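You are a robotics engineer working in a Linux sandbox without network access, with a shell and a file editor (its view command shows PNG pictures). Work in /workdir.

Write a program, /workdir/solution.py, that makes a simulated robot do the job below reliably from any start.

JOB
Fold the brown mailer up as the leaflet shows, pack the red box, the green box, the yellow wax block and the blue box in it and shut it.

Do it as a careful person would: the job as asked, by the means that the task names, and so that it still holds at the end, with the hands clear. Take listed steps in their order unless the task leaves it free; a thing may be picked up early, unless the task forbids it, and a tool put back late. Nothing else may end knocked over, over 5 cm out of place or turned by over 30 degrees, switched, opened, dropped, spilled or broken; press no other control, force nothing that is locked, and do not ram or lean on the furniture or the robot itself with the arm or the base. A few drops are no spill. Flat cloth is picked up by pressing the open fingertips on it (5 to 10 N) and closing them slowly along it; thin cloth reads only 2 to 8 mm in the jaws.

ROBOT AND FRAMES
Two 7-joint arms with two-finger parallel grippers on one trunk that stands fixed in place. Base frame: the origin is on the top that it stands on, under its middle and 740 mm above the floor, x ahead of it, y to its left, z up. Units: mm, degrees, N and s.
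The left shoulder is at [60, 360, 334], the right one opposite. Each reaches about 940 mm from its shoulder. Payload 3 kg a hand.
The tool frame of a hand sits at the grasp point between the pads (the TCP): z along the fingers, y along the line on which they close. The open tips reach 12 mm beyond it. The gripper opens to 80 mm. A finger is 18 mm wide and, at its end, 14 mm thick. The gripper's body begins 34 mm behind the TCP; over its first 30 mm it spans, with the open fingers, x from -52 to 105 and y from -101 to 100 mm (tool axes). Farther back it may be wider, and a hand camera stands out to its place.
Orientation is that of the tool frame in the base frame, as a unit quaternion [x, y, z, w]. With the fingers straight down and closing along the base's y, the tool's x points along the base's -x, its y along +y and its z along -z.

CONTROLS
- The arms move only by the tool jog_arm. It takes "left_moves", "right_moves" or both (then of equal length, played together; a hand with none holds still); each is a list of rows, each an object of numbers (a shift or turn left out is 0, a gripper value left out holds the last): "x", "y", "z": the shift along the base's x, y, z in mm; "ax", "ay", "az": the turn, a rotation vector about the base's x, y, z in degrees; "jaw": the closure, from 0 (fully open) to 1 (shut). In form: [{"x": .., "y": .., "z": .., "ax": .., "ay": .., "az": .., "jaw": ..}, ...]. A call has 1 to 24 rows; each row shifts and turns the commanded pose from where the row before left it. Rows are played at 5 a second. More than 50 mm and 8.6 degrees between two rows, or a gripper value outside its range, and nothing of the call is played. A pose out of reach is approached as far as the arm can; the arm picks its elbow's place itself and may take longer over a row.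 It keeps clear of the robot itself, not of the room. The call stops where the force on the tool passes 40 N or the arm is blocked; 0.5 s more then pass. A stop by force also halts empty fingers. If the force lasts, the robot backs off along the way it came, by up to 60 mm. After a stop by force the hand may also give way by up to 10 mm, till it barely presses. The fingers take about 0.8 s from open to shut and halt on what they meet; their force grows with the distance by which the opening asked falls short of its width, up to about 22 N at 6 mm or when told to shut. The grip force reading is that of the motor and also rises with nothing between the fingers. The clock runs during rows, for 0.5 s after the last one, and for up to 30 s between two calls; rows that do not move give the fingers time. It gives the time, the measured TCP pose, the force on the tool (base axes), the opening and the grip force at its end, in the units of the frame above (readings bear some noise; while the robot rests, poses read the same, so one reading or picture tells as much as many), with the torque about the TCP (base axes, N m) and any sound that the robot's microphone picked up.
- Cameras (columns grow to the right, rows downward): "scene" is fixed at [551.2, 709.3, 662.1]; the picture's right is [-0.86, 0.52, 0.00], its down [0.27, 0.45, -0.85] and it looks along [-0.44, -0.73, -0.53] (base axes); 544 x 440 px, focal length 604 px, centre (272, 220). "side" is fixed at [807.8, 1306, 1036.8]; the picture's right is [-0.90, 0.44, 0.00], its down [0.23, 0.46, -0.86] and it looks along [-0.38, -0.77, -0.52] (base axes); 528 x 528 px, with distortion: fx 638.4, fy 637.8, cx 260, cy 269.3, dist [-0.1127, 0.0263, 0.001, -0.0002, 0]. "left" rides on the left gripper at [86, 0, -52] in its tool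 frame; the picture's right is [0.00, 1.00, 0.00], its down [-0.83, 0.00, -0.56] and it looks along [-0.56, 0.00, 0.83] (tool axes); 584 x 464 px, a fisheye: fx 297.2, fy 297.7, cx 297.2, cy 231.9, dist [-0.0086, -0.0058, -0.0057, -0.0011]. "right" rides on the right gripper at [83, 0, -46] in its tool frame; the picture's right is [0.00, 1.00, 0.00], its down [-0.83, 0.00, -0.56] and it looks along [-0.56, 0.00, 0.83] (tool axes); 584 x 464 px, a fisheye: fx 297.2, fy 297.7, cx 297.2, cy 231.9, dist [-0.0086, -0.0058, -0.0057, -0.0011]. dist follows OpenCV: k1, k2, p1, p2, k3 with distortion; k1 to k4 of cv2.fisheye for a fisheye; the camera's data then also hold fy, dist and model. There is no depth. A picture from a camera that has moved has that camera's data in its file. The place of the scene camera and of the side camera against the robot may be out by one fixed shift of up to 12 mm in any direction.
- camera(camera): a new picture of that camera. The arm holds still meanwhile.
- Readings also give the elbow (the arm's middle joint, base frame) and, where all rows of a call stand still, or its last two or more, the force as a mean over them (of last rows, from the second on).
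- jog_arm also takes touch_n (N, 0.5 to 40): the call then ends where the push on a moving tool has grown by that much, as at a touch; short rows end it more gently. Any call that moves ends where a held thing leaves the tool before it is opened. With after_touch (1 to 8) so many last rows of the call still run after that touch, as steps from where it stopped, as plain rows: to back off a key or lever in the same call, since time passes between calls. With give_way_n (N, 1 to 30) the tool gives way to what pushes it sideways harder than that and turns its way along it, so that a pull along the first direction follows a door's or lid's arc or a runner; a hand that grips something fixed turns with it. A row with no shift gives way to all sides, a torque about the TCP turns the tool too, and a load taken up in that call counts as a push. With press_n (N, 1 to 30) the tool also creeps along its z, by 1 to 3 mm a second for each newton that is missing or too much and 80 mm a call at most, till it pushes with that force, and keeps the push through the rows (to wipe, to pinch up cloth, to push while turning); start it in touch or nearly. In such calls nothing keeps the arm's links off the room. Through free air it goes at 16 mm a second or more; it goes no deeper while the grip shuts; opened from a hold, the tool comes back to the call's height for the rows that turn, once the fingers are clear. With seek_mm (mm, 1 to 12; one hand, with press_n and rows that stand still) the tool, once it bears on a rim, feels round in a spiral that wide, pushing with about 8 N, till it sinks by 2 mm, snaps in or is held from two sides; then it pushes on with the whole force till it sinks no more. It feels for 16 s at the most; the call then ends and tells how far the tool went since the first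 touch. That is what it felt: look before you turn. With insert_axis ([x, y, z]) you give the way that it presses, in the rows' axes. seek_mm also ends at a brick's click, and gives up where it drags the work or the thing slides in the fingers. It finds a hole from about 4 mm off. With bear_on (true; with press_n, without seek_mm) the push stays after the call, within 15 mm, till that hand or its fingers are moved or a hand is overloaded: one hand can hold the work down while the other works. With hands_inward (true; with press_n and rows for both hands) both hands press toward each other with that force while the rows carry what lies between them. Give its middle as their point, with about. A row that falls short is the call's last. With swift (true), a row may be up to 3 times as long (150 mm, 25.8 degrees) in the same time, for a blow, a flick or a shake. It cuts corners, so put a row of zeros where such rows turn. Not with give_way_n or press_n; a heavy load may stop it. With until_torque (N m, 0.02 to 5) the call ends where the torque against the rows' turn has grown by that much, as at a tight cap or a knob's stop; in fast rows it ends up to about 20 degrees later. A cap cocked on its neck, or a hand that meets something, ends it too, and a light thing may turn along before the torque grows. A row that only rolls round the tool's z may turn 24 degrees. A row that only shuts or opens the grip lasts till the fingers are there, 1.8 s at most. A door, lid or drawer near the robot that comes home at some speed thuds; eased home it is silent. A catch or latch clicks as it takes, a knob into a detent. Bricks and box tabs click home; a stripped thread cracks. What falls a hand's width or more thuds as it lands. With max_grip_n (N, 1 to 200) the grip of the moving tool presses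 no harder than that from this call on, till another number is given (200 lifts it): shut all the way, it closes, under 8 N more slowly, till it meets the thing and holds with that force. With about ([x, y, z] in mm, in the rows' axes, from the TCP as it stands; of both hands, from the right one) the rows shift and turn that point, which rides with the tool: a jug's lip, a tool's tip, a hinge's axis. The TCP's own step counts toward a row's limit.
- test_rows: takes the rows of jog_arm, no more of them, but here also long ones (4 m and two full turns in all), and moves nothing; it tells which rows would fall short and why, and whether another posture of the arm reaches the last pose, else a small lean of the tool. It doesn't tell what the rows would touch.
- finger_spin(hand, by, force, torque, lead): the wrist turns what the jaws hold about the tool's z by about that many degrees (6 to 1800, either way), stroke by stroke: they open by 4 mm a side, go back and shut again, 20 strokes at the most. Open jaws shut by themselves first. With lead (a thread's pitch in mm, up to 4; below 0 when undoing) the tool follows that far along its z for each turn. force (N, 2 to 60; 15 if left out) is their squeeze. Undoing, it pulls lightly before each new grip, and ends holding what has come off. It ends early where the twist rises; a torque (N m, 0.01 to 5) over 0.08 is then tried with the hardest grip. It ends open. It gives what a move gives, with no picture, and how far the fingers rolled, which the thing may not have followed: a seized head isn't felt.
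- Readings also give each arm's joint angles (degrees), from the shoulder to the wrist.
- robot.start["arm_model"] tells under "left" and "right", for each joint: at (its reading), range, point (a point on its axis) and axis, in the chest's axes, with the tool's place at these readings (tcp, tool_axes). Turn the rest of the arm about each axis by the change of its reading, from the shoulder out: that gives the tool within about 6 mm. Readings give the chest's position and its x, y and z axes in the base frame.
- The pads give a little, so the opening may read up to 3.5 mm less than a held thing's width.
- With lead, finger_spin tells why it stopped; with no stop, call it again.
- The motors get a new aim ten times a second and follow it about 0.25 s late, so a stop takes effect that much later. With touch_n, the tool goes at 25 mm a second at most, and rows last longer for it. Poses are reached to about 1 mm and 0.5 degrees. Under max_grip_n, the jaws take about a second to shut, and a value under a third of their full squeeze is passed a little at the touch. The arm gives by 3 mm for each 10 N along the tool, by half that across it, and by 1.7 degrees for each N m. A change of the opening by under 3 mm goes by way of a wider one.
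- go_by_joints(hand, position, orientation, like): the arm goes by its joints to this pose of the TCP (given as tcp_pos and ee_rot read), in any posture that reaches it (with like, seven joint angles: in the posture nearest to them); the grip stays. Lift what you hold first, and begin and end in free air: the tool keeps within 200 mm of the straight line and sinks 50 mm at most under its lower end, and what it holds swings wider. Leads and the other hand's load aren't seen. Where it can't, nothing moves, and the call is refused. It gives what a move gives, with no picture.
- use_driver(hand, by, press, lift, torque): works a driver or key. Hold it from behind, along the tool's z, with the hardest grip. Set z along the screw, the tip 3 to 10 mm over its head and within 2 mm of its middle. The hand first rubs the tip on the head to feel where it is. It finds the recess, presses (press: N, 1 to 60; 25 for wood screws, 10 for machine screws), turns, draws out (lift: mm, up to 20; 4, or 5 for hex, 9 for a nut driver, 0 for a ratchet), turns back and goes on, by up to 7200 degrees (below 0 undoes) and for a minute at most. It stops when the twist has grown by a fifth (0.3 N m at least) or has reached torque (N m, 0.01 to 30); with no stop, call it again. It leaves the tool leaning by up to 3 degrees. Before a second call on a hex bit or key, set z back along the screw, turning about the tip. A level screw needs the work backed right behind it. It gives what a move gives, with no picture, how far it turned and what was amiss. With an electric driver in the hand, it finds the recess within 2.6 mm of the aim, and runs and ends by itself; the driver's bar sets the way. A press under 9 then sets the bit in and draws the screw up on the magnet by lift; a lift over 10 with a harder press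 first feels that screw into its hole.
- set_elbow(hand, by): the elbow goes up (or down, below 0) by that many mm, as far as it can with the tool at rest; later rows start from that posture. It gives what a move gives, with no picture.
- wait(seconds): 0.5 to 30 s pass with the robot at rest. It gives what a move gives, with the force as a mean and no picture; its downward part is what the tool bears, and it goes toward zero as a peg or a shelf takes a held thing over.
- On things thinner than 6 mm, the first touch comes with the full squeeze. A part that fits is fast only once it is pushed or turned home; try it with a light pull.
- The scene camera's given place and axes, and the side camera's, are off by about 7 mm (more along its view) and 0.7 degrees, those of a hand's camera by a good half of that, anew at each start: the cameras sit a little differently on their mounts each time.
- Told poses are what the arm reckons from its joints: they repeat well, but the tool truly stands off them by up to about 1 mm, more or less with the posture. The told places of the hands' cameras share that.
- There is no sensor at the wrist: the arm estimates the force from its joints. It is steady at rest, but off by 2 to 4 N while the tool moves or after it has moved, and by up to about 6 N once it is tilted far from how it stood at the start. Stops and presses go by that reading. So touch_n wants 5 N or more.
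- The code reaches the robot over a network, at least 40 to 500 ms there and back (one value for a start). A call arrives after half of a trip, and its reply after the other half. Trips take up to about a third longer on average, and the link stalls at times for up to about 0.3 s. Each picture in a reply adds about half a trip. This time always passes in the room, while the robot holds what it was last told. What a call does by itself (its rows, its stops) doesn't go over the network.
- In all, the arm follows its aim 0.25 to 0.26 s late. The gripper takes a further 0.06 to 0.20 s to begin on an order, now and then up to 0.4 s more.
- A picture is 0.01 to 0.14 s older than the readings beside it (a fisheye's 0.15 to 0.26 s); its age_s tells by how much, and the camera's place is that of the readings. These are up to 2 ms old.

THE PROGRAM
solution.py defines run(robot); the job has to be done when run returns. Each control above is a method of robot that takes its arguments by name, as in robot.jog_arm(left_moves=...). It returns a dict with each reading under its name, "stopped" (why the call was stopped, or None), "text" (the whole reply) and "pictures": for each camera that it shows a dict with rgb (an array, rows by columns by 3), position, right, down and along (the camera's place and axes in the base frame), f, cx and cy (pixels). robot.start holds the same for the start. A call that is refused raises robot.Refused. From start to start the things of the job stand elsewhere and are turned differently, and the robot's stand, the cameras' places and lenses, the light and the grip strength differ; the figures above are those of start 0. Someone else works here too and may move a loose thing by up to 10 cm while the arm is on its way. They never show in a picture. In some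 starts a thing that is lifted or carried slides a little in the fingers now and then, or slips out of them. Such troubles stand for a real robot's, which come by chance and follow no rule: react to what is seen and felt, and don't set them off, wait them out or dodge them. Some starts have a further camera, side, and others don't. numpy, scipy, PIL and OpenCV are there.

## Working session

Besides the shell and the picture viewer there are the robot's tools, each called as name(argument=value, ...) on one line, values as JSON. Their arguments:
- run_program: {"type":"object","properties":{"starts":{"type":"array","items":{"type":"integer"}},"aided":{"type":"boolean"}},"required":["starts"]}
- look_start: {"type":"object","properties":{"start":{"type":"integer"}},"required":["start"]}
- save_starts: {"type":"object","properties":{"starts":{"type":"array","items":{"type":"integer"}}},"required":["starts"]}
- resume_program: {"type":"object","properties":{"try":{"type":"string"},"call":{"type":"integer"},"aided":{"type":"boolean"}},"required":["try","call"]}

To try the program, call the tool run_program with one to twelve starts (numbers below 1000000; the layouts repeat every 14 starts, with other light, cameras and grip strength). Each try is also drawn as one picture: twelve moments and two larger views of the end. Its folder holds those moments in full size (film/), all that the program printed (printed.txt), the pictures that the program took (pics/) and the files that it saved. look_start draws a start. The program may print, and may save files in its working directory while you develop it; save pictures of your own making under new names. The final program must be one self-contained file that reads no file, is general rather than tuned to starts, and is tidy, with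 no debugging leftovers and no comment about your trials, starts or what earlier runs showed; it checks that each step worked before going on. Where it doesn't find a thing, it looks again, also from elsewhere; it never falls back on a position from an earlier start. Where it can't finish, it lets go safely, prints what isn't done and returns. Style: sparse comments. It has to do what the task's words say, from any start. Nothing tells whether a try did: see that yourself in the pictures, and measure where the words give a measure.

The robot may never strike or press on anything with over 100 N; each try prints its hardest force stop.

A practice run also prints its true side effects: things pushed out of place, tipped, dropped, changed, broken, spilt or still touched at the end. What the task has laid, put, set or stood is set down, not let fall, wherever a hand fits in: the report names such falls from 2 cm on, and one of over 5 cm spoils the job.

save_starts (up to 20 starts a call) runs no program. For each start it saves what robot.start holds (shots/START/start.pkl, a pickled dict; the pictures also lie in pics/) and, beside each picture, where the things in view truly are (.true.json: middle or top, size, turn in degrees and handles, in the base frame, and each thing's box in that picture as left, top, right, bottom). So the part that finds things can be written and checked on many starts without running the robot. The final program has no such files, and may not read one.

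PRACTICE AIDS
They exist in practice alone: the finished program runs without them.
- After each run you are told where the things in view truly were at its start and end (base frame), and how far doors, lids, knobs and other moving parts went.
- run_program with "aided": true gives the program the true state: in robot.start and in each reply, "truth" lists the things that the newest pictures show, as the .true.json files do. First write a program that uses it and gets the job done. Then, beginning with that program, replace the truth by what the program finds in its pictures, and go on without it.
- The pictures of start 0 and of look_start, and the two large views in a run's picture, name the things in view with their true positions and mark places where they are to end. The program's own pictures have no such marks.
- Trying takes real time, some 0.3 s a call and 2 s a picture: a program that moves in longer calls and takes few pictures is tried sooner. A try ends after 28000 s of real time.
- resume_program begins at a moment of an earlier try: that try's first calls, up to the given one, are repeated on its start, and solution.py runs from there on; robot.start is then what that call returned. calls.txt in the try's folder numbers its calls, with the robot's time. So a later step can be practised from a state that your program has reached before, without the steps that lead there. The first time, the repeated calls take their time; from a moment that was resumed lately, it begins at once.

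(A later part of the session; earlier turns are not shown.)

```bash
cd /workdir && cat model.py && cat dev.py && cat mock.py && cat m.sh && cat solution.py && cat s_all.py
```

```text
from core import *


# ---------------------------------------------------------------- the mailer

# The blank in its own frame: u across, v toward the lid, z up; sides are +1 and -1.
# Each panel has its parent, a point on its crease, the way it points and its outline.
CARD = 3.0
HALF_U, HALF_V = 102.5, 63.5
REACH = 310.0
FEET = np.array([b for c in TRUNK[:3] for b in beads(*c)]
                + [(60, -360, z, r) for z, r in ((10, 95), (50, 90), (90, 80), (130, 72), (170, 70), (230, 75))])


def symmetric(half):
    return half + [(-u, v) for u, v in half[::-1]]


PANELS = {
    "floor": (None, (0, 0), (0, 1), symmetric([(102.5, -63.5), (102.5, 63.5)])),
    "front": ("floor", (0, -63.5), (0, -1), symmetric([(99.5, -126), (99.5, -63.5)])),
    "back": ("floor", (0, 63.5), (0, 1), symmetric([(99.5, 63.5), (99.5, 126.5)])),
    "lid": ("back", (0, 126.5), (0, 1), symmetric([(92, 126.5), (92, 250)])),
    "tuck": ("lid", (0, 250), (0, 1), symmetric([(87, 250), (87, 287), (81, 301), (67, 307)]))}
for s in (1, -1):
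    for name, parent, u0, outline in [
            ("front ear", "front", 99.5, [(99.5, -124), (134, -122), (159.5, -109), (159.5, -67), (99.5, -67)]),
            ("back ear", "back", 99.5, [(99.5, 67), (159.5, 67), (159.5, 109), (134, 122), (99.5, 124)]),
            ("outer", "floor", 102.5, [(102.5, -64.5), (166, -64.5), (166, 64.5), (102.5, 64.5)]),
            ("rim", ("outer", s), 166, [(166, -61), (173, -61), (173, 61), (166, 61)]),
            ("inner", ("rim", s), 173, [(173, -61), (234.5, -58), (234.5, 58), (173, 61)]),
            ("wing", "lid", 92, [(92, 128), (104, 131), (118, 139), (129, 152), (140, 172), (146, 190),
                                 (146, 224), (92, 242)])]:
        PANELS[name, s] = (parent, (s * u0, 0), (s, 0), [(s * u, v) for u, v in outline[::s]])


class Mailer:
    def __init__(self, x, y, yaw, angles=()):
        self.place = vec(x, y, yaw)
        self.angles = {**dict.fromkeys(PANELS, 0.0), **dict(angles)}

    def at(self, *p):
        return vec(*self.place[:2], 0) + turn(2, self.place[2]) @ vec(*p)

    def local(self, p):
        return (p - vec(*self.place[:2], 0)) @ turn(2, self.place[2])

    def path(self, path):
        return [(self.at(*p), turn(2, self.place[2]) @ R, g) for p, R, g in path]

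    def frames(self):
        """For each panel, the turn and shift that take the flat blank's points to it."""
        out = {None: (turn(2, self.place[2]), vec(*self.place[:2], CARD / 2))}
        for name, (parent, crease, (du, dv), _) in PANELS.items():
            R, t = out[parent]
            fold = turn(0, dv * self.angles[name]) if dv else turn(1, -du * self.angles[name])
            c = vec(*crease, 0)
            out[name] = R @ fold, t + R @ (c - fold @ c)
        return out

    def point(self, panel, u, v):
        R, t = self.frames()[panel]
        return t + R @ vec(u, v, 0)

    def cloud(self, names=PANELS):
        frames = self.frames()
        return np.concatenate([GRIDS[n] @ frames[n][0].T + frames[n][1] for n in names])

    def put(self, place, **angles):
        return Mailer(*place, {**self.angles, **angles})

    def room(self):
        """How far the card is from what it may not touch; flat card slides under the robot's feet."""
        points = self.cloud()
        standing = points[points[:, 2] > 6]
        room = min(Bench.room(points).min(), REACH - 25 - points[:, 0].mean())
        if len(standing):
            room = min(room, gap_between(standing, np.full(len(standing), 5), FEET[:, :3], FEET[:, 3]))
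        return room

    def way(self, goal):
        """Places that lead to the goal, each shifted to where the card has room."""
        steps = int(max(abs(goal[2] - self.place[2]) / 15, np.linalg.norm(goal[:2] - self.place[:2]) / 50)) + 1
        shifts = [vec(x, y, 0) for x in range(-75, 76, 15) for y in range(-45, 46, 15)]
        places, last = [], np.zeros(3)
        for place in np.linspace(self.place, goal, steps + 1)[1:-1]:
            last = max(shifts, key=lambda shift: min(20, self.put(place + shift).room())
                       - 0.05 * np.linalg.norm(shift) - 0.05 * np.linalg.norm(shift - last))
            places.append(place + last)
        return places + [vec(*goal)]


def grid(outline, step=8.0):
    ring = np.array(outline, np.float32)
    us, vs = (np.linspace(a, b, int((b - a) / step) + 2) for a, b in zip(ring.min(0), ring.max(0)))
    return np.array([(u, v, 0) for u in us for v in vs
                     if cv2.pointPolygonTest(ring, (float(u), float(v)), True) > -1])


GRIDS = {name: grid(panel[3]) for name, panel in PANELS.items()}
from model import *
import time
np.set_printoptions(precision=1,suppress=True,linewidth=200)
TN={'front wall':'front','back wall':'back','lid':'lid','tuck flap':'tuck'}
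SN={'front ear':'front ear','back ear':'back ear','outer wall':'outer','wall top':'rim','inner wall':'inner','lid wing':'wing'}
def key(n,mirror):
    n=n[13:]
    if n in TN: return TN[n]
    s,r=n.split(' ',1);return SN[r],(1 if s=='right' else -1)*(-1 if mirror else 1)
def short(k): return k if isinstance(k,str) else (k[0][0]+'e' if 'ear' in k[0] else k[0])+'+-'[k[1]<0]
def angs(a): return ' '.join(f'{short(k)}={v:.0f}' for k,v in a.items() if abs(v)>1.5)
class Spy:
    """logs odd reply lines, keeps the newest truth"""
    def __init__(s,r): s._r=r;s.start=r.start;s.Refused=r.Refused;s.truth=r.start.get('truth');s.n=0;s.last=r.start
    def __getattr__(s,m):
        def f(**k):
            s.n+=1
            try: r=getattr(s._r,m)(**k)
            except s.Refused as e: print('  !refused',s.n,m,str(e)[:200],*[np.round(k[x]) for x in ('position','like') if x in k],s.last.get(k.get('hand','')+'_joint angles'));raise
            s.last=r
            if r.get('truth') is not None: s.truth=r['truth']
            ex=[l.split('; the commanded')[0].replace(' (the readings are from after the stop)','').replace('the force on the tool passed its limit','force')[:170] for l in r['text'].split('\n') if not l.startswith(('t:','left_','right_','left joints','right joints','chest','stops so','taken')) and 'as was asked' not in l]
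            if ex: print('  !',s.n,m,ex)
            if m=='go_by_joints':
                d=np.abs(np.array(r[k['hand']+'_joint angles'])-k['like']).max()
                if d>4: print('  !posture off',s.n,np.array(k['like']).round(),r[k['hand']+'_joint angles'])
            return r
        return f
def begin(robot,mirror=False):
    r=Spy(robot)
    if 'left_tcp_pos' not in r.start: r.start=r.wait(seconds=.5)
    return Arms(r,mirror)
def truth(A,tag='',cams=('side',),M=None):
    for c in cams: A.picture(c)
    T=A.robot.truth;T=T['things'] if isinstance(T,dict) else T;mir=A.flip[1]<0
    t=[t for t in T if t['name']=='brown mailer'][0]
    a={key(t['name'],mir):t['now'] for t in T if 'now' in t and 'mailer' in t['name']};a={k:a[k] for k in PANELS if k in a}
    m=Mailer(t['centre'][0],t['centre'][1]*A.flip[1],(wrap((180-t['yaw'] if mir else t['yaw'])-65)+65),{**(M.angles if M else {}),**a})
    if tag is not None: print(f'#{A.robot.n}',tag,m.place,f"z{t['centre'][2]:.0f} tilt{t['tilt']}" if t['tilt'] or t['centre'][2]>2 else '',angs(a))
    return m
def show(A,arm,tag='',M=None):
    p=A.pose(arm)[0];print(f'#{A.robot.n}',tag,'NF'[arm],'t',A.reading['t'],M.local(p) if M else p,'err',p-A.aim[arm][0],'F',A.force(arm),'q',A.joints(arm).round().astype(int),'gap',A.gap(arm))
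def best(arm,path,others=None,things=None):
    w=postures(arm,path,others,things)
    return (round(w[0][0]),w[0][1][0].round().astype(int),w[0][1][-1].round().astype(int)) if w else None

def start(robot,mir=None):
    if mir is None:
        T=robot.start['truth'];T=T['things'] if isinstance(T,dict) else T
        mir=[t for t in T if t['name']=='brown mailer'][0]['centre'][1]>0
    return begin(robot,mir)
HB=[((-21,-100,-50),(21,100,-35)),((-31,-100,-100),(31,100,-50)),((-52,-19,-85),(-25,19,-46)),((72,-21,-78),(108,21,-40)),((-44,-44,-200),(44,44,-100)),((30,-8,-98),(75,8,-66))]
def handgap(pose,P,fingers=False):
    p,R,g=pose;L=(P-p)@R;B=list(HB)
    if fingers: B=[b for s in (1,-1) for b in (((-9,s*g/2,-8),(9,s*(g/2+14),12)),((-10,s*g/2,-34),(10,s*(g/2+26),-16)))]
    d=[]
    for a,b in B:
        lo,hi=np.minimum(a,b),np.maximum(a,b);e=np.maximum(lo-L,L-hi)
        d.append((np.linalg.norm(np.maximum(e,0),axis=1)+np.minimum(e.max(1),0)).min())
    return min(d)
def handpts(pose):
    p,R,g=pose;o=[]
    for a,b in HB:
        ax=[np.linspace(x,y,int(abs(y-x)/12)+2) for x,y in zip(a,b)]
        o.append(np.stack(np.meshgrid(*ax),-1).reshape(-1,3))
    return np.concatenate(o)@R.T+p
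def near(pose,M,lim=10):
    s=''
    for n in PANELS:
        P=M.cloud([n]);a,b=handgap(pose,P),handgap(pose,P,True)
        if a<lim: s+=f' {short(n)}:{a:.0f}'
        if b<lim/2: s+=f' f/{short(n)}:{b:.0f}'
    z=handpts(pose)[:,2].min()
    return s+(f' table:{z:.0f}' if z<lim+5 else '')
PARKQ=np.array([-10,0,0,135,0,45,-10.])
def bl(arm,q,g=80):
    c,r,_=body(arm,np.array(q,float)[None],g);return c[0],r
def pair(M,harm,hpath,wpath,things=None):
    h=postures(harm,M.path(hpath),None,things)
    if not h: return (-99,'no holder')
    out=[]
    for room,tr in h[:12:3]:
        w=postures(1-harm,M.path(wpath),bl(harm,tr[-1],hpath[-1][2]),things)
        if w: out.append((round(min(room,w[0][0])),round(room),tr[-1].round().astype(int),w[0][1][0].round().astype(int),w[0][1][-1].round().astype(int)))
    return max(out,key=lambda o:o[0]) if out else (-99,'no worker')
def devjob(robot,mir=None,angles={}):
    import job
    class D(job.Job):
        def look(s,tag='',*a,**k):
            s.box=truth(s.arms,tag,('side',),s.box or Mailer(0,0,0,angles))
        def show(s,arm,tag=''): show(s.arms,arm,tag,s.box)
        seen={}
        def find(s,name):
            T=s.arms.robot.truth;T=T['things'] if isinstance(T,dict) else T
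            s.seen.update({t['name']:t for t in T});t=s.seen[name]
            return vec(*t['centre'][:2],t['foot_top_z'][1])*s.arms.flip,(t['yaw']*s.arms.flip[1])%180
    import os;setenv(int(os.getcwd().split('start')[1].split('_')[0].split('/')[0])%14)
    j=D(start(robot,mir));j.look('start')
    return j
ROWS={0:(179,-.01),1:(145,.03),2:(210,-.18),3:(196,-.06),4:(212,-.05),5:(154,.13),6:(165,.11),7:(197,.03),8:(187,-.06),9:(205,-.12),10:(188,-.06),11:(184,.14),12:(198,-.16),13:(188,0)}
def setenv(L):
    Bench.leaflet={1:(451.5,-161.7,1),4:(427,-63,-11),12:(413,-130,15)}.get(L,(900,0,0));Bench.board=(ROWS[L][0]-76,ROWS[L][1])
"""kinematics-only stand-in for the robot (canonical frame)"""
from dev import *
class Mock:
    class Refused(Exception): pass
    def __init__(s,q=None):
        s.q=[np.array(a,float) for a in (q or ([9,13,4,110,-1,57,14],[5,3,1,122,0,55,6]))];s.g=[80,80];s.t=0;s.n=0;s.start=s.r();s.low=(99,0)
    def r(s,stop=None):
        d={'stopped':stop,'text':'','t':round(s.t,1)}
        for a,n in enumerate(('right','left')):
            p,R=tool_pose(a,s.q[a]);d.update({n+'_tcp_pos':p,n+'_ee_rot':Rot.from_matrix(R).as_quat(),n+'_joint angles':s.q[a],n+'_finger_gap':max(s.g[a],2.),n+'_ft_force':np.zeros(3)})
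        return d
    def camera(s,camera): return {'pictures':{camera:dict.fromkeys(('position','right','down','along'),(0,0,0))}}
    def wait(s,seconds): s.t+=seconds;s.n+=1;return s.r()
    def go_by_joints(s,hand,position,orientation,like): s.q[hand=='left']=np.array(like);s.t+=3;s.n+=1;return s.r()
    def jog_arm(s,left_moves=None,right_moves=None,touch_n=None,**k):
        if left_moves and right_moves:
            for l,r in zip(left_moves,right_moves): s.jog_arm(left_moves=[l]);s.jog_arm(right_moves=[r]);s.n-=2;s.t-=1.8
            s.n+=1;return s.r()
        s.n+=1;s.t+=.8;a=int(left_moves is not None);rows=left_moves or right_moves;p,R=tool_pose(a,s.q[a]);low=99;sl=99
        if touch_n: rows=rows[:len(rows)//2]
        for r in rows:
            p=p+vec(r['x'],r['y'],r['z']);R=Rot.from_rotvec([r['ax'],r['ay'],r['az']],degrees=True).as_matrix()@R
            q,ok=solve(a,p,R,s.q[a][None],20);s.q[a]=q[0];s.g[a]=80*(1-r['jaw']);s.t+=.2
            if not ok[0]: print('  MOCK unreachable',s.n,'NF'[a],p,q[0].round());break
            low=min(low,clearance(a,q,s.g[a],bl(1-a,s.q[1-a],s.g[1-a]))[0]);sl=min(sl,np.minimum(q-LOW,HIGH-q).min())
        if low<5 or sl<1.5: print('  MOCK tight',s.n,'NF'[a],round(low),round(sl),p,s.q[a].round())
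        return s.r('as was asked' if touch_n else None)
def mockjob(place,angles={},q=None):
    import job
    class D(job.Job):
        def look(s,tag='',a={},**k): s.box=Mailer(*s.box.place,{**s.box.angles,**a,**k})
        def show(s,arm,tag=''): show(s.arms,arm,tag,s.box)
        def find(s,name): return vec(*{'r':(97,179,32),'g':(29,179,32),'y':(229,177,30),'b':(164,178,30)}[name[0]]),89
    j=D(Arms(Mock(q),False));j.box=Mailer(*place,angles);return j
def why(arm,q,gap,others=None):
    c,r,link=body(arm,q[None],gap);x,y,z=c[0].T;inner=link<=1
    return dict(trunk=gap_between(c[:,link>=2],r[link>=2],TRUNK_BALLS[:,:3],TRUNK_BALLS[:,3])[0].round(),self=gap_between(c[:,link>=4],r[link>=4],c[:,inner],r[inner])[0].round(),
      other=gap_between(c,r,*others)[0].round() if others else 99,leaf=(Bench.room(c[0])-r+5).min().round(),slack=np.minimum(q-LOW,HIGH-q).min().round())
import core
_p=core.postures
def _lp(arm,path,others=None,things=None,hint=None):
    w=_p(arm,path,others,things,hint)
    if hint is None: return w
    if not w: print('  MOCK plan','NF'[arm],path[1][0],'none');return w
    r,t=w[0];ws=[why(arm,q,path[-1][2],others) for q in t];m={k:(int(min(x[k] for x in ws)),int(np.argmin([x[k] for x in ws]))) for k in ws[0]}
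    print('  MOCK plan','NF'[arm],path[-1][0].round(),'room',round(r),t[0].round().astype(int),t[-1].round().astype(int),len(t),{k:v for k,v in m.items() if v[0]<(6 if k=='slack' else 20)})
    return w
core.postures=_lp
_r=core.route
def _lr(*a):
    t=time.time();w=_r(*a)
    if w is None or len(w)>1: print('  MOCK route',w and len(w),round(time.time()-t,1),clearance(a[0],np.array([a[1],a[2]]),*a[3:6]))
    return w
core.route=_lr
python3 ${1:-solution.py} 2>&1 | grep -a -v '^    ' | cut -c1-190| awk '{ if ($0 ~ /MOCK plan/) {c++; if (c<=2) print; else l=$0} else {if(c>2) print "   ..."c l; c=0; print}}'
import sys;sys.path.insert(0,'/workdir')
from dev import *
from job import *
def work(j):
    A=j.arms
    j.second_roll();j.turn_round()
    for n in GOODS: j.pack(n)
    j.bend_tuck();j.wings_in();j.shut()
MOCK=False
def run(robot):
    try: work(devjob(robot,False,{'lid':-12,('outer',1):45,('front ear',1):85}))
    except Failed as e: print('FAILED',e)
if __name__=='__main__':
    from mock import *
    setenv(0);MOCK=True
    a={'front':87,'back':84,'lid':-12,('outer',1):45,('outer',-1):90,('rim',-1):90,('inner',-1):90}
    for s in (1,-1): a.update({('front ear',s):88,('back ear',s):88})
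    j=mockjob((289,-81,97),a,[[2,-38,-24,161,-18,55,-187],[10,-39,1,164,0,55,-169]]);t=time.time()
    try: work(j)
    except Failed as e: print('FAILED',e)
    print(j.arms.reading['t'],j.arms.robot.n,time.time()-t)
import sys;sys.path.insert(0,'/workdir')
from dev import *
from job import *
def work(j):
    for a in (NEAR,FAR): j.arms.shift(a,vec(0,0,120),speed=200)
    j.park(NEAR)
    j.drag(245,-165)
    if MOCK: j.box=Mailer(240,-167,87)
    j.front_wall()
    j.park(NEAR)
    j.steer(FAR,vec(225,-130,222),[(vec(-25,-HALF_V,50),hand(a),0) for a in (0,180)])
    j.release(FAR)
    j.back_wall()
    j.steer(FAR,vec(245,-125,190),[(vec(u,-HALF_V,50),hand(a),0) for u in (-25,) for a in (0,180)])
    j.ears(1);j.side_up(1)
    j.ears(-1);j.side_up(-1)
    j.roll(-1,True)
MOCK=False
def run(robot):
    try: work(devjob(robot,False))
    except Failed as e: print('FAILED',e)
if __name__=='__main__':
    from mock import *
    MOCK=True;setenv(0)
    j=mockjob((240,-167,87));t=time.time()
    try: work(j)
    except Failed as e: print('FAILED',e)
    print(j.arms.reading['t'],j.arms.robot.n,time.time()-t)
```

```bash
cd /workdir && sed -n 1,330p job.py
```

```text
from model import *


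# ---------------------------------------------------------------- strokes

def lowest(R, gap):
    """How far the fingertips reach below the TCP."""
    return -R[2, 2] * TIP + abs(R[2, 0]) * 9 + abs(R[2, 1]) * (gap / 2 + 8)


def heading(a):
    return vec(cos(a), sin(a), 0)


def raised(pose, by):
    return pose[0] + by * UP, pose[1], pose[2]


def moved(path, by):
    return [(p + by, R, g) for p, R, g in path]


def resting(u, v, z, R, gap):
    return vec(u, v, z + lowest(R, gap)), R, gap


def sided(path, side):
    """A path on the +u side, mirrored for the other one."""
    m = vec(side, 1, 1)
    return [(p * m, R * np.outer(m, vec(1, side, 1)), g) for p, R, g in path]


def flap_path(crease, out, length, table, gap):
    """Carries a flap on the fingers' flank; rows are angle, lean, overlap and squeeze."""
    o, path = heading(out), []

    def ray(a):
        return cos(a) * o + sin(a) * UP

    for angle, lean, overlap, squeeze in table:
        edge = crease + (length - squeeze) * ray(angle) + CARD / 2 * ray(angle - 90)
        corner = edge - overlap * ray(max(angle, 90 - lean))
        path.append((corner + TIP * ray(90 - lean) + 9 * ray(-lean), hand(out + 180, lean, out), gap))
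    return path


def poke(u, angle, radius, lean):
    """The fingertips behind the back wall and lid."""
    R = hand(-90, lean, 90)
    return vec(u, HALF_V + radius * cos(angle), radius * sin(angle)) - R @ vec(9, 0, TIP), R, 40


def ear_path(end, side, wall):
    """The inner finger sweeps an ear round; rows are angle, radius, height, two leans and opening."""
    e, path = (1 if end == "back" else -1), []
    for angle, radius, height, lean, forward, gap in EAR_BACK if end == "back" else EAR_FRONT:
        H, n = turn(0, forward) @ hand(-90, lean, 0), heading(-e * (angle + 90))
        tip = vec(99.5, e * HALF_V, height) + radius * heading(-e * angle)
        tip -= n * (CARD / 2 + 9 * abs(n @ H[:, 0]) + 6 * abs(n @ H[:, 1]))
        tip[1] += e * 42 * cos(wall) / sin(wall) * np.interp(angle, (0, 50), (1, 0))
        path.append((tip - (6 + gap / 2) * H[:, 1] - TIP * H[:, 2], H, gap))
    lead = [vec(22, -25, 45), vec(22, 0, 0)] if end == "back" else [vec(0, 0, 50)]
    return sided([moved(path, by)[0] for by in lead] + path, side)


def side_lift(side):
    path = flap_path(vec(side * HALF_U, -34, 9), 90 - 90 * side, 134, SIDE_LIFT, 0)
    return [(p, R @ turn(2, 180), g) for p, R, g in path]


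def roll_path(side, table):
    """The inner finger rolls the side flap over; rows are its three bends, where it bears, leans and opening."""
    path = []
    for outer, rim, inner, reach, lean, forward, gap in table:
        R, t = Mailer(0, 0, 0, {("outer", 1): outer, ("rim", 1): rim, ("inner", 1): inner}).frames()["inner", 1]
        H, bend = turn(0, forward) @ hand(-90, lean, 0), outer + rim + inner + lean
        if bend < 90:
            corner = t + R @ vec(234.5, 0, -CARD / 2) + (61.5 - reach) * H[:, 2]
        else:
            corner = t + R @ vec(173 + reach, 0, -CARD / 2)
        path.append((corner - (13 * (bend < 180) + gap / 2) * H[:, 1] - TIP * H[:, 2], H, gap))
    return sided(path, side)


def hook_path(box, camera, lean):
    """One finger draws the lid forward by its wing till the back wall stands upright."""
    H, path, now = hand(camera, lean, -90), [], box.angles["back"]
    for back, behind, above in ((now, 22, 70), (now, 22, 0), (80, 0, 0), (UPRIGHT, 0, 0)):
        edge = box.put((0, 0, 0), back=back, lid=box.angles["lid"] + 2).point(("wing", 1), 126, 231)
        path.append((edge + vec(9, behind + 3, above) - H @ vec(0, -40 * cos(camera), TIP - 24), H, 80))
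    return path


def lid_frame(box, slope):
    """The lid's hinge and axes (across, out of its back, along it) when it points `slope` degrees up from the back."""
    back = box.angles["back"]
    return vec(0, HALF_V + 63 * cos(back), CARD / 2 + 63 * sin(back)), turn(0, slope - 90)


def tuck_point(box, slope, bend, along, out=0.0):
    hinge, L = lid_frame(box, slope)
    return hinge + L @ (123.5 * UP + turn(0, bend) @ vec(0, out, along))


def tuck_twist(box, camera):
    """Pinches the tuck flap and starts its crease."""
    slope, bend = box.angles["back"] + box.angles["lid"], box.angles["tuck"]
    return [(tuck_point(box, slope + more, b, along), turn(0, slope + more + b - 90) @ hand(camera), gap)
            for more, b, along, gap in ((0, bend, 100, 60), (0, bend, 44, 60), (0, bend, 44, 0), (0, bend, 44, 0),
                                        (2, 28, 44, 0), (4, 55, 44, 0), (2, 28, 44, 0), (2, 28, 44, 60),
                                        (2, 28, 95, 60))]


def tuck_push(box, camera):
    """The underside of the hand pushes the tuck flap's edge toward the lid's hinge."""
    slope, bend, path = box.angles["back"] + box.angles["lid"], box.angles["tuck"], []
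    for b, above in [(bend, 30), (bend, 4)] + [(b, 0) for b in np.linspace(bend, TUCKED, 6)[1:]]:
        H = hand(camera, max(slope + 0.3 * b - 93, slope + b - 176), -90)
        path.append((tuck_point(box, slope, b, 57, CARD / 2) + above * UP - H @ vec(0, -58 * cos(camera), -PALM), H, 0))
    return path


def wing_path(box, side):
    """Twists a wing in, goes on pushing it with the rear finger and carries the lid down by it."""
    start, path = box.angles["back"] + box.angles["lid"], []
    for bend, twist, gap, level, down in WING:
        hinge, L = lid_frame(box, start + down * (WINGS_IN - start))
        H = turn(0, level * -22 + (1 - level) * (start - 90)) @ hand(-twist, 25 - 3 * level, -twist)
        corner = hinge + L @ (vec(92, 0, 86) + 33 * heading(-bend) + CARD / 2 * heading(90 - bend) * (gap > 0))
        path.append((corner - 5 * (down > 0) * UP - H @ vec(-9, -gap / 2, TIP), H, gap))
    p, H, _ = path[0]
    return sided([(p - 60 * H[:, 2], H, 50), (p, H, 50)] + path, side)


def tuck_in(box, camera):
    """Two fingertips on the tuck flap lead it down behind the front wall."""
    slope, bend, H = box.angles["back"] + box.angles["lid"], box.angles["tuck"], hand(camera, 14, -90)
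    rows = [(slope, bend, 50), (slope, bend, 8), ((slope + 148) / 2, (bend + 100) / 2, 0), (149, 103, 0), (156, 103, 0),
            (163, 101, 0)]
    return [(tuck_point(box, s, b, 35, CARD / 2) + above * UP - H @ vec(9 * sin(camera), 0, TIP), H, 70)
            for s, b, above in rows]


def wall_grip(u):
    return vec(u, -HALF_V - 3.4, 50), turn(0, 90 - HELD) @ hand(0 if u > 0 else 180, u / 8, 0), 0


UPRIGHT, HELD, TUCKED, WINGS_IN, PALM = 89, 86, 106, 149, 33
WING = [(0, 0, 0, 0, 0), (0, 0, 0, 0, 0), (20, 20, 0, 0, 0), (40, 40, 0, 0, 0), (60, 60, 0, 0, 0), (66, 50, 15, 0.2, 0),
        (78, 28, 35, 0.6, 0), (98, 0, 45, 1, 0)] + [(98, 0, 45, 1, f) for f in (0.01, 0.2, 0.4, 0.6, 0.8, 1)]
GOODS = {"red box": (105, 36, 20), "green box": (66, 34, 20), "yellow wax block": (60, 35, 18), "blue box": (52, 30, 18)}
SLOTS = {"red box": (-43, -43), "green box": (-1, -27), "yellow wax block": (14, 10), "blue box": (47, 47)}
FRONT_LIFT = [(0, 0, -0.7, 0), (0, 0, 0.6, 6), (10, 0, 0, 7), (20, 0, 0, 7.5), (30, 0, 0, 7.5), (40, 0, 0, 7),
              (50, 0, 0, 6.5)]
FRONT_PUSH = [(12, 25, 4, -12), (12, 25, 4, 4), (28, 28, 10, 6), (45, 28, 14, 5), (60, 26, 14, 4), (75, 24, 13, 2),
              (90, 24, 11, 0), (105, 27, 10, 0), (120, 30, 9, 0), (135, 30, 9, 0), (149, 30, 9, 0)]
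LID_LIFT = [(0, 0, -0.7, 0), (0, 0, 0.6, 5), (4, 0, 0, 5.5), (10, 0, 0, 6), (20, 0, 0, 6), (30, 4, 0, 6),
            (40, 9, 0, 7), (50, 14, 0, 8)]
SIDE_LIFT = [(2, 0, 8, 0), (2, 0, 8, 5), (7, 0, 8, 5)] + [(a, a / 10, 8, 5) for a in range(14, 99, 12)]
LID_PUSH = [(3.8, 265, 45), (4.2, 218, 45), (15, 214, 48), (30, 212, 50), (45, 212, 50), (60, 212, 52), (75, 213, 56),
            (90, 213, 60), (102, 213, 64)]
BACK_PUSH = [(90, 212, 64), (78, 212, 64), (73, 139, 64), (65, 91, 64), (57, 62, 63), (57, 55, 62), (75, 55, 60),
             (95, 55, 60), (115, 55, 60), (135.5, 55, 60)]
LID_LEAVE = [(91, 62, 60), (78, 122, 64), (72, 215, 64), (66, 285, 50)]
EAR_FRONT = [(a, 43, 30, 0, 0, 60) for a in (-20, 10, 40, 70, 95, 120, 140)]
EAR_BACK = [(-14, 54, 20, 20, 18, 0), (0, 49, 20, 20, 18, 0), (25, 48, 20, 18, 10, 0), (50, 48, 24, 15, 2, 0),
            (75, 46, 32, 10, 0, 10), (100, 45, 34, 8, 0, 30), (125, 43, 35, 8, 0, 50), (150, 42, 35, 8, 4, 60)]
ROLL_UP = [(28, 5, 1, 56, 0, 8, 48), (44, 6, 2, 48, 0, 8, 48), (58, 14, 8, 48, 0, 8, 48), (76, 18, 10, 45, 0, 8, 48), (90, 26, 10, 44, 0, 10, 48),
           (90, 42, 14, 44, 0, 12, 48)]
ROLL_IN = [(90, 60, 14, 44, 0, 12, 48), (90, 76, 13, 44, 0, 12, 46), (90, 88, 22, 34, 0, 12, 46), (90, 94, 32, 34, 0, 12, 42),
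           (90, 97, 48, 37, -6, 12, 34), (90, 97, 62, 39, -12, 12, 30)]
SPOTS = {1: (285, -175, 100), -1: (270, -90, 118)}


class Job:
    def __init__(self, arms):
        self.arms, self.box, self.grip = arms, None, {}

    def approach(self, arm, *paths):
        """Brings the hand to the start of one of the paths, which are given in the mailer's frame."""
        self.arms.things = cKDTree(self.box.cloud())
        return self.arms.approach(arm, *map(self.box.path, paths))

    def reach(self, arm, path, height=90, slow=4):
        path = self.approach(arm, [raised(path[0], height)] + path)[1:]
        self.arms.move(arm, [raised(path[0], slow + 6), raised(path[0], slow)], speed=150)
        self.arms.move(arm, path[:1], speed=7, jolts=2)
        return path

    def hold(self, arm, u, v, R, gap, force=14):
        self.reach(arm, [resting(u, v, CARD - 1.5, R, gap)], slow=5)
        self.arms.press(arm, force)

    def let_go(self, arm, by=120):
        self.arms.move(arm, [raised(self.arms.aim[arm], by)], speed=150)
        if self.arms.pressing.pop(arm, None):
            self.arms.aim[arm] = (*self.arms.pose(arm), self.arms.aim[arm][2])

    def release(self, arm, by=70):
        self.arms.move(arm, [(*self.arms.aim[arm][:2], 60)] * 2)
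        self.grip.pop(arm, None)
        self.let_go(arm, by)

    def park(self, arm):
        self.arms.things = cKDTree(self.box.cloud())
        self.arms.approach(arm, [(vec(360, 580 if arm == FAR else -580, 300), hand(180), 80)])

    def crease(self, arm, path, out, seconds=2, flat=True):
        """Feels for the bench and a flap's edge, lifts the flap by that edge and lets it spring back."""
        o = turn(2, self.box.place[2]) @ heading(out)
        path = self.reach(arm, moved(path[:1], 8 * heading(out) + 3 * UP) + path, 57, 2)[1:]
        if flat:
            self.arms.shift(arm, -10 * UP, speed=7, jolts=2, touch_n=6)
            path = moved(path, UP * (self.arms.pose(arm)[0][2] + 0.9 - path[0][0][2]))
        if self.arms.move(arm, moved(path[:1], 8 * o) + moved(path[:1], -8 * o), speed=7, jolts=2, touch_n=5):
            raise Failed("an edge of the mailer wasn't felt")
        path = moved(path, o * ((self.arms.pose(arm)[0] - path[0][0]) @ o))
        self.show(arm,'edge')
        self.arms.move(arm, [raised(path[0], -1.3), path[1]], speed=8, jolts=2)
        self.arms.move(arm, path[2:], speed=20, jolts=3)
        self.arms.wait(seconds)
        self.look("lifted");self.show(arm)
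        self.arms.move(arm, moved(path[-1:], 8 * o + 12 * UP) + moved(path[-1:], 40 * o + 15 * UP))
        self.look("rest")

    def drag(self, x, y, near=10.0):
        """Slides the mailer over the bench under the fingertips, which slip as they go."""
        for _ in range(8):
            shift = vec(x, y, 0) - self.box.at(0, 0, 0)
            if np.linalg.norm(shift) < near:
                return
            shift = unit(shift) * min(130, np.linalg.norm(shift) * 1.35)
            ahead, strokes = -np.sign(sin(self.box.place[2])), []
            if self.box.angles["back"] > 15:
                spots = [(u, 40, hand(-90, 10, 90)) for u in (0, -12, -24)]
            else:
                spots = [(0, 115 if ahead > 0 else v, hand(a - self.box.place[2], 10, 40 - self.box.place[2]))
                         for v in (0, -35) for a in (40, 220)]
            for u, v, R in spots:
                p, R, g = self.box.path([resting(u, v, CARD - 2.5, R, 80)])[0]
                strokes.append([(p + 100 * UP, R, g), (p, R, g), (p + shift, R, g), (p + shift + 100 * UP, R, g)])
            self.arms.things = cKDTree(self.box.cloud())
            path = self.arms.approach(FAR, *strokes)
            self.arms.move(FAR, [raised(path[1], 12), raised(path[1], 6)], speed=200)
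            self.arms.move(FAR, path[1:2], speed=7, jolts=2)
            self.arms.move(FAR, path[2:3], speed=16, jolts=8)
            self.arms.move(FAR, path[3:], speed=200)
            self.look()
        raise Failed("the mailer doesn't slide into place")

    def steer(self, arm, goal, grips):
        """Pinches the front wall, which sets it upright, and slides the mailer to the goal."""
        places = self.box.put(self.box.place, front=HELD).way(goal)
        if arm not in self.grip:
            ways = []
            for p, R, _ in grips:
                edge = self.box.local(self.box.point("front", p[0], -112))
                ways.append(self.box.path([(edge + 60 * UP, R, 50), (edge, R, 50), (p, R, 0)])
                            + [Mailer(*place).path([(p, R, 0)])[0] for place in places])
            self.arms.things = cKDTree(self.box.cloud())
            way = self.arms.approach(arm, *ways, carrying=True)
            self.arms.move(arm, way[1:3] + way[2:3])
            if self.arms.gap(arm) < 0.5:
                raise Failed("the mailer wasn't gripped")
            self.grip[arm] = grips[[w is way for w in ways].index(True)]
        self.arms.move(arm, [Mailer(*place).path([self.grip[arm]])[0] for place in places], speed=70, spin=35, jolts=2)
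        self.box = self.box.put(goal, front=HELD)
        self.look("steered")

    def station(self, side, paths, prop=None):
        """A place for the mailer at which one arm can follow the paths on that side while the other holds it."""
        worker = FAR if side > 0 else NEAR

        def room(box, enough):
            least, things = box.room() + 6, cKDTree(box.cloud())
            if prop is not None:
                least = min(least, REACH + 8 - box.at(side * HALF_U, 0, 0)[0])
            for holding in [[raised(wall_grip(-70 * side), 70), wall_grip(-70 * side)]] + ([prop] if prop else []):
                ways = postures(1 - worker, box.path(holding), None, things) if least > enough else []
                if not ways:
                    return -99
                least, (c, r, _) = min(least, ways[0][0]), body(1 - worker, ways[0][1][-1:], 3)
                for path in paths:
                    ways = postures(worker, box.path(path), (c[0], r), things) if least > enough else []
                    least = min(least, ways[0][0] if ways else -99)
            return least

        places = [vec(*SPOTS[side]) + (x, y, a) for x in range(-45, 46, 15) for y in range(-45, 76, 15)
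                  for a in range(-30, 31, 6)]
        places.sort(key=lambda place: np.linalg.norm((place - SPOTS[side]) * (1, 1, 2.5)))
        best = -20, None
        for rank, place in enumerate([self.box.place] + places):
            best = max(best, (room(self.box.put(place, front=HELD), best[0]), place), key=lambda option: option[0])
            if best[0] > 14 - rank / 40:
                break
        print('station', side, best, rank)
        if best[0] <= 0:
            raise Failed("there is no room to work on the mailer's side")
        return best[1]

    def present(self, side, paths, prop=None):
        """Has one arm hold the mailer where the other can work on that side; returns the working arm."""
        worker, goal = FAR if side > 0 else NEAR, self.station(side, paths, prop)
        if worker in self.grip:
            self.stand_by(1 - worker)
            self.steer(worker, goal, [])
            self.release(worker, 100)
            self.look("released")
        if 1 - worker not in self.grip or np.abs(goal - self.box.place).max() > 1:
            self.stand_by(worker)
            self.steer(1 - worker, goal, [wall_grip(-70 * side)])
        return worker

    def stand_by(self, arm):
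        self.arms.things = cKDTree(self.box.cloud())
        self.arms.approach(arm, [(vec(370, 300 if arm == FAR else -480, 270), hand(0), 60)])

    def back_wall(self):
        self.hold(FAR, -15, -40, hand(-90, 12, -90), 80, 18)
        self.crease(NEAR, flap_path(vec(-25, HALF_V, CARD / 2), 90, 243.5, LID_LIFT, 40), 90)
        path = self.box.path([poke(-25, *row) for row in LID_PUSH])
        self.arms.move(NEAR, [raised(path[0], 60), path[0]])
        self.arms.move(NEAR, path[1:], speed=70, jolts=3)
        self.arms.wait(5)
        self.look("up")
        self.arms.move(NEAR, self.box.path([poke(-25, *row) for row in BACK_PUSH]), speed=45, jolts=3)
        self.arms.wait(15)
        self.look("bent");self.show(NEAR);self.show(FAR)
        self.arms.move(NEAR, self.box.path([poke(-25, *row) for row in LID_LEAVE]))
        self.let_go(FAR)
```

```bash
cd /workdir && sed -n 330,800p job.py
```

```text
        self.let_go(FAR)
        self.look("rest", back=70, lid=-12)
        self.park(NEAR)

    def front_wall(self):
        self.hold(FAR, 80, 10, hand(-90, 12, 90), 80, 20)
        crease = vec(0, -HALF_V, CARD / 2)
        self.crease(NEAR, flap_path(crease, -90, 62.5, FRONT_LIFT, 70), -90)
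        path = self.box.path(flap_path(crease - vec(56, 0, 0), -90, 62.5, FRONT_PUSH, 70))
        self.arms.move(NEAR, [raised(path[0], 15)])
        self.arms.move(NEAR, path, speed=35, jolts=3)
        self.arms.wait(15)
        self.look("bent");self.show(NEAR);self.show(FAR)
        self.arms.move(NEAR, path[-2:4:-1], speed=80)
        self.let_go(NEAR)
        self.let_go(FAR)
        self.look("rest", front=87)

    def ears(self, side):
        paths = {end: ear_path(end, side, wall) for end, wall in (("front", HELD), ("back", self.box.angles["back"]))}
        arm = self.present(side, paths.values())
        for end, path in paths.items():
            path = self.approach(arm, path)
            self.arms.move(arm, path, speed=60, jolts=2)
            self.arms.wait(5)
            self.look("bent");self.show(arm)
            self.arms.move(arm, [path[-2], path[-3], path[-4], raised(path[-4], 70)], speed=100)
            self.look("rest", {(end + " ear", side): 84})

    def side_up(self, side):
        path = side_lift(side)
        lead = moved(path[:1], vec(10 * side, 0, 60)) + moved(path[:1], vec(10 * side, 0, 0))
        arm = self.present(side, [lead + path])
        heel = vec(-side * (HALF_U if self.box.angles["outer", -side] > 10 else 236), 0, 0)
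        (p, R, g), tilt = self.grip[1 - arm], turn(1, -side * np.degrees(12 / (236 + abs(heel[0]))))
        level = self.arms.aim[1 - arm]
        self.arms.move(1 - arm, self.box.path([(heel + tilt @ (p - heel), tilt @ R, g)]))
        self.crease(arm, path, 90 - 90 * side, 6, flat=False)
        self.arms.move(1 - arm, [level], speed=15)
        self.look(None, {("outer", side): 50, ("rim", side): 8})

    def first_roll(self):
        up, down = roll_path(-1, ROLL_UP), roll_path(-1, ROLL_IN)
        self.present(-1, [[raised(up[0], 55)] + up + down], hook_path(self.box, 0, 15))
        self.roll_up(NEAR, -1)
        self.release(FAR, 110)
        self.look("free")
        self.arms.move(FAR, self.approach(FAR, hook_path(self.box, 0, 15)), speed=60)
        self.look("prop", back=86)
        self.roll_in(NEAR, -1)
        self.arms.shift(FAR, self.box.at(0, 20, 0) - self.box.at(0, 0, 0))
        self.let_go(FAR, 70)

    def second_roll(self):
        self.stand_by(FAR)
        backstops = [[(vec(u, -10, z), hand(180, lean, -90), 60) for u, z in ((-125, 100), (-125, 45), (-115, 45))]
                     for lean in (10, 18)]
        self.arms.move(NEAR, self.approach(NEAR, *backstops))
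        self.roll_up(FAR, 1)
        self.arms.shift(NEAR, self.box.at(-15, 0, 0) - self.box.at(0, 0, 0))
        self.roll_in(FAR, 1)
        self.let_go(NEAR)

    def roll_up(self, arm, side):
        up, down = roll_path(side, ROLL_UP), roll_path(side, ROLL_IN)
        path = self.approach(arm, [raised(up[0], 55)] + up + down)
        self.arms.move(arm, path[1:len(up) + 1], speed=50, jolts=2)
        self.look("up", {("outer", side): 90, ("rim", side): 45, ("inner", side): 12});self.show(arm)

    def roll_in(self, arm, side):
        self.arms.move(arm, self.box.path(roll_path(side, ROLL_IN)), speed=25, jolts=1)
        self.look("in");self.show(arm)
        self.arms.heard = ""
        self.arms.shift(arm, 0 * UP, 0)
        for lean in (1, -16, 1, -20, 1, -20):
            R = self.box.path(sided([(UP, turn(0, 12) @ hand(-90, lean, 0), 0)], side))[0][1]
            self.arms.move(arm, [(self.arms.aim[arm][0], R, 0)], spin=12)
            self.look("rock");self.show(arm)
            if "click" in self.arms.heard:
                break
        self.release(arm)
        self.look("released", {("outer", side): 90, ("rim", side): 90, ("inner", side): 90})

    def turn_round(self):
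        self.stand_by(NEAR)
        grips = [(vec(0, -HALF_V - 3.4, 46), hand(a, 90 - HELD, -90), 0) for a in (0, 180)]
        self.steer(FAR, vec(280, -40, 270), [(p + vec(u, 0, 0), R, g) for p, R, g in grips for u in (-25,)])
        self.release(FAR)
        self.park(FAR)

    def pack(self, name):
        (length, width, height), (first, last) = GOODS[name], SLOTS[name]
        top, yaw = self.find(name)
        self.arms.things = cKDTree(self.box.cloud())
        picks = [[(top + z * UP, hand(yaw + a), width + 18) for z in (90, 24)] for a in (180, 0)]
        path = self.arms.approach(NEAR, *picks)
        self.arms.move(NEAR, [raised(path[1], -20)], speed=120)
        self.arms.shift(NEAR, 0 * UP, 0, max_grip_n=15)
        self.arms.shift(NEAR, 90 * UP)
        self.show(NEAR, name)
        path = self.approach(NEAR, [(vec(first, 3, z), hand(-90), 0) for z in (105, 42)])
        self.arms.move(NEAR, path, speed=70)
        self.arms.shift(NEAR, -14 * UP, speed=7, jolts=1, touch_n=6)
        self.show(NEAR, name);self.arms.picture(NEAR)
        self.arms.shift(NEAR, 2 * UP)
        self.arms.shift(NEAR, self.box.at(last, 0, 0) - self.box.at(first, 0, 0), speed=25)
        self.arms.shift(NEAR, 0 * UP, width + 5, max_grip_n=200)
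        self.arms.shift(NEAR, 80 * UP)
        self.look(name)

    def bend_tuck(self):
        path = self.approach(NEAR, *(tuck_twist(self.box, camera) for camera in (0, 180)))
        self.arms.move(NEAR, path[1:6], speed=60, spin=25)
        self.arms.wait(3)
        self.look("twisted");self.show(NEAR)
        self.arms.move(NEAR, path[6:], speed=80)
        self.look("rest", tuck=27)
        path = self.approach(NEAR, *(tuck_push(self.box, camera) for camera in (0, 180)))
        self.arms.move(NEAR, path[1:], speed=30, jolts=1)
        self.arms.wait(6)
        self.look("pushed");self.show(NEAR)
        self.arms.move(NEAR, path[-2:0:-1], speed=60)
        self.look("rest", tuck=60)

    def wings_in(self):
        paths = [self.approach(arm, wing_path(self.box, side)) for arm, side in ((NEAR, 1), (FAR, -1))]
        for a, b in ((1, 4), (4, 7), (7, 10), (10, 13), (13, 14), (14, 16)):
            self.arms.together([path[a:b] for path in paths])
            self.look(f"wings {b}");self.show(NEAR);self.show(FAR)
        self.arms.together([moved(path[-1:], 25 * path[-1][1][:, 0] + 20 * UP) + moved(path[-1:], 25 * path[-1][1][:, 0] + vec(40, 0, 110))
                            for path in paths], speed=100)
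        self.look("rest", {("wing", 1): 90, ("wing", -1): 90}, lid=60)

    def shut(self):
        backstops = [[(vec(0, v, z), hand(camera, lean, 90), 70) for v, z in ((125, 140), (92, 55), (81, 55))]
                     for lean in (22, 32) for camera in (90, -90)]
        self.stand_by(NEAR)
        path = self.approach(FAR, *(tuck_in(self.box, camera) for camera in (90, -90)))
        back = self.approach(NEAR, *backstops)
        self.arms.move(NEAR, back)
        for k in range(2, 6):
            self.arms.move(FAR, path[k - (k == 2):k + 1], speed=30, jolts=1)
            self.look(f"tuck {k}");self.show(FAR)
        self.arms.move(NEAR, back[1::-1])
        self.arms.move(FAR, moved(path[-1:], self.box.at(0, -12, 5) - self.box.at(0, 0, 0)))
        self.let_go(FAR, 70)
        self.look("rest", lid=78, tuck=95)
        press = self.box.path([resting(0, -35, 66, turn(2, -self.box.place[2]) @ path[-1][1], 70)])[0]
        self.arms.move(FAR, [raised(press, 65), raised(press, 8)], speed=40)
        self.arms.move(FAR, [raised(press, -5)], speed=7, jolts=1, touch_n=12)
        self.arms.wait(5)
        self.look("pressed");self.show(FAR)
        self.let_go(FAR)
        self.arms.wait(3)
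        self.look("shut", lid=95, tuck=88)
```

```bash
cd /workdir && cat runs/055_start0/printed.txt | cut -c1-230; tail -45 runs/055_start0/calls.txt | cut -c1-220; ls runs/055_start0 runs/055_start0/film runs/055_start0/pics
```

```text
#1 start [289. -80.  97.]  front=86 back=84 lid=-12 fe-=90 be-=90 outer-=90 rim-=80 inner-=100
#10 up [288. -81.  97.]  fe+=90 be+=90 outer+=90 rim+=44 inner+=12 fe-=90 be-=90 outer-=90 rim-=80 inner-=100
#10  F t 494.7 [100.8  -3.6 107.9] err [-0.1  0.8  0.1] F [0.6 1.2 3.5] q [ -12   12   63  152   -1   29 -120] gap 47.4
#13 in [286. -78.  98.]  fe+=90 be+=90 outer+=90 rim+=94 inner+=59 fe-=90 be-=90 outer-=90 rim-=80 inner-=100
#13  F t 499.5 [88.9 -7.1 42.9] err [ 0.9 -0.   0.1] F [ 2.  -1.3  1.9] q [  13   26   39  141  -21   37 -104] gap 29.4
#16 rock [288. -89.  98.]  fe+=90 be+=90 outer+=90 rim+=66 inner+=114 fe-=90 be-=90 outer-=90 rim-=80 inner-=100
#16  F t 502.5 [100.6  -6.3  43.8] err [0.4 0.5 1. ] F [-0.6 -1.   6.7] q [   6   25   42  149  -19   20 -108] gap 9.1
  ! 17 jog_arm ['heard: click, click']
#18 rock [288. -88.  97.]  fe+=90 be+=90 outer+=90 rim+=80 inner+=100 fe-=90 be-=90 outer-=90 rim-=80 inner-=100
#18  F t 504.8 [98.9 -5.  43.7] err [ 1.1 -0.2  0.9] F [ 0.5 -1.8  3.7] q [  14   27   38  139  -22   41 -102] gap 13.3
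#21 released [288. -89.  98.]  fe+=90 be+=90 outer+=90 rim+=80 inner+=99 fe-=90 be-=90 outer-=90 rim-=80 inner-=100
#29 steered [279. -39. -90.]  front=86 back=85 fe+=90 rim+=80 inner+=99 fe-=90 be-=90 outer-=90 rim-=80 inner-=100
  !refused 36 go_by_joints it found no way there; nothing moved [ 97. 179. 122.] [ 87.  18.  -1. 129.   1.  32.  -3.] [52.6, -42.2, 4.8, 145.3, -19.1, 55.1, -85.0]
  ! 38 jog_arm ['right hand out of reach, approached as far as the arm can: row 2 (row 2: the arm would meet the other arm; short by 15.0 mm and 2.0 degrees)']
  ! 39 jog_arm ['right hand out of reach, approached as far as the arm can: row 1 (row 1: the arm would meet the other arm; short by 13.0 mm and 2.0 degrees)']
  ! 42 jog_arm ['right hand out of reach, approached as far as the arm can: row 3 (row 3: the arm would meet the other arm; short by 6.0 mm and 0.0 degrees)']
FAILED the right arm fell short
248 472.3 s jog_arm
249 472.3 s camera
250 476.4 s go_by_joints
251 477.4 s jog_arm
252 477.5 s camera
253 478.3 s go_by_joints
254 480.8 s go_by_joints
255 483.1 s go_by_joints
256 484.7 s jog_arm
257 487.1 s go_by_joints
258 488.3 s jog_arm
259 493.7 s jog_arm
260 494.7 s jog_arm
261 494.8 s camera
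262 495.6 s jog_arm
263 499.5 s jog_arm
264 499.5 s camera
265 500.8 s jog_arm
266 502.5 s jog_arm
267 502.6 s camera
268 504.8 s jog_arm
269 504.9 s camera
270 506.7 s jog_arm
271 507.9 s jog_arm
272 507.9 s camera
273 509.4 s jog_arm
274 513.0 s go_by_joints
275 517.7 s go_by_joints
276 518.7 s jog_arm
277 520.7 s jog_arm
278 526.1 s jog_arm
279 529.1 s jog_arm
280 529.1 s camera
281 532.0 s jog_arm
282 533.2 s jog_arm
283 536.0 s go_by_joints
284 538.9 s go_by_joints
285 539.8 s jog_arm
286 543.1 s go_by_joints
287 545.6 s go_by_joints
288 546.7 s jog_arm
289 548.0 s jog_arm
290 549.5 s jog_arm
291 551.5 s jog_arm
292 552.7 s jog_arm
runs/055_start0:
calls.txt
film
film.png
pics
printed.txt
solution.py

runs/055_start0/film:
00_476s.png
01_476s.png
02_503s.png
03_503s.png
04_503s.png
05_503s.png
06_529s.png
07_529s.png
08_529s.png
09_529s.png
10_553s.png
11_553s.png

runs/055_start0/pics:
297_side.json
297_side.png
306_side.json
306_side.png
309_side.json
309_side.png
313_side.json
313_side.png
315_side.json
315_side.png
318_side.json
318_side.png
327_side.json
327_side.png
```

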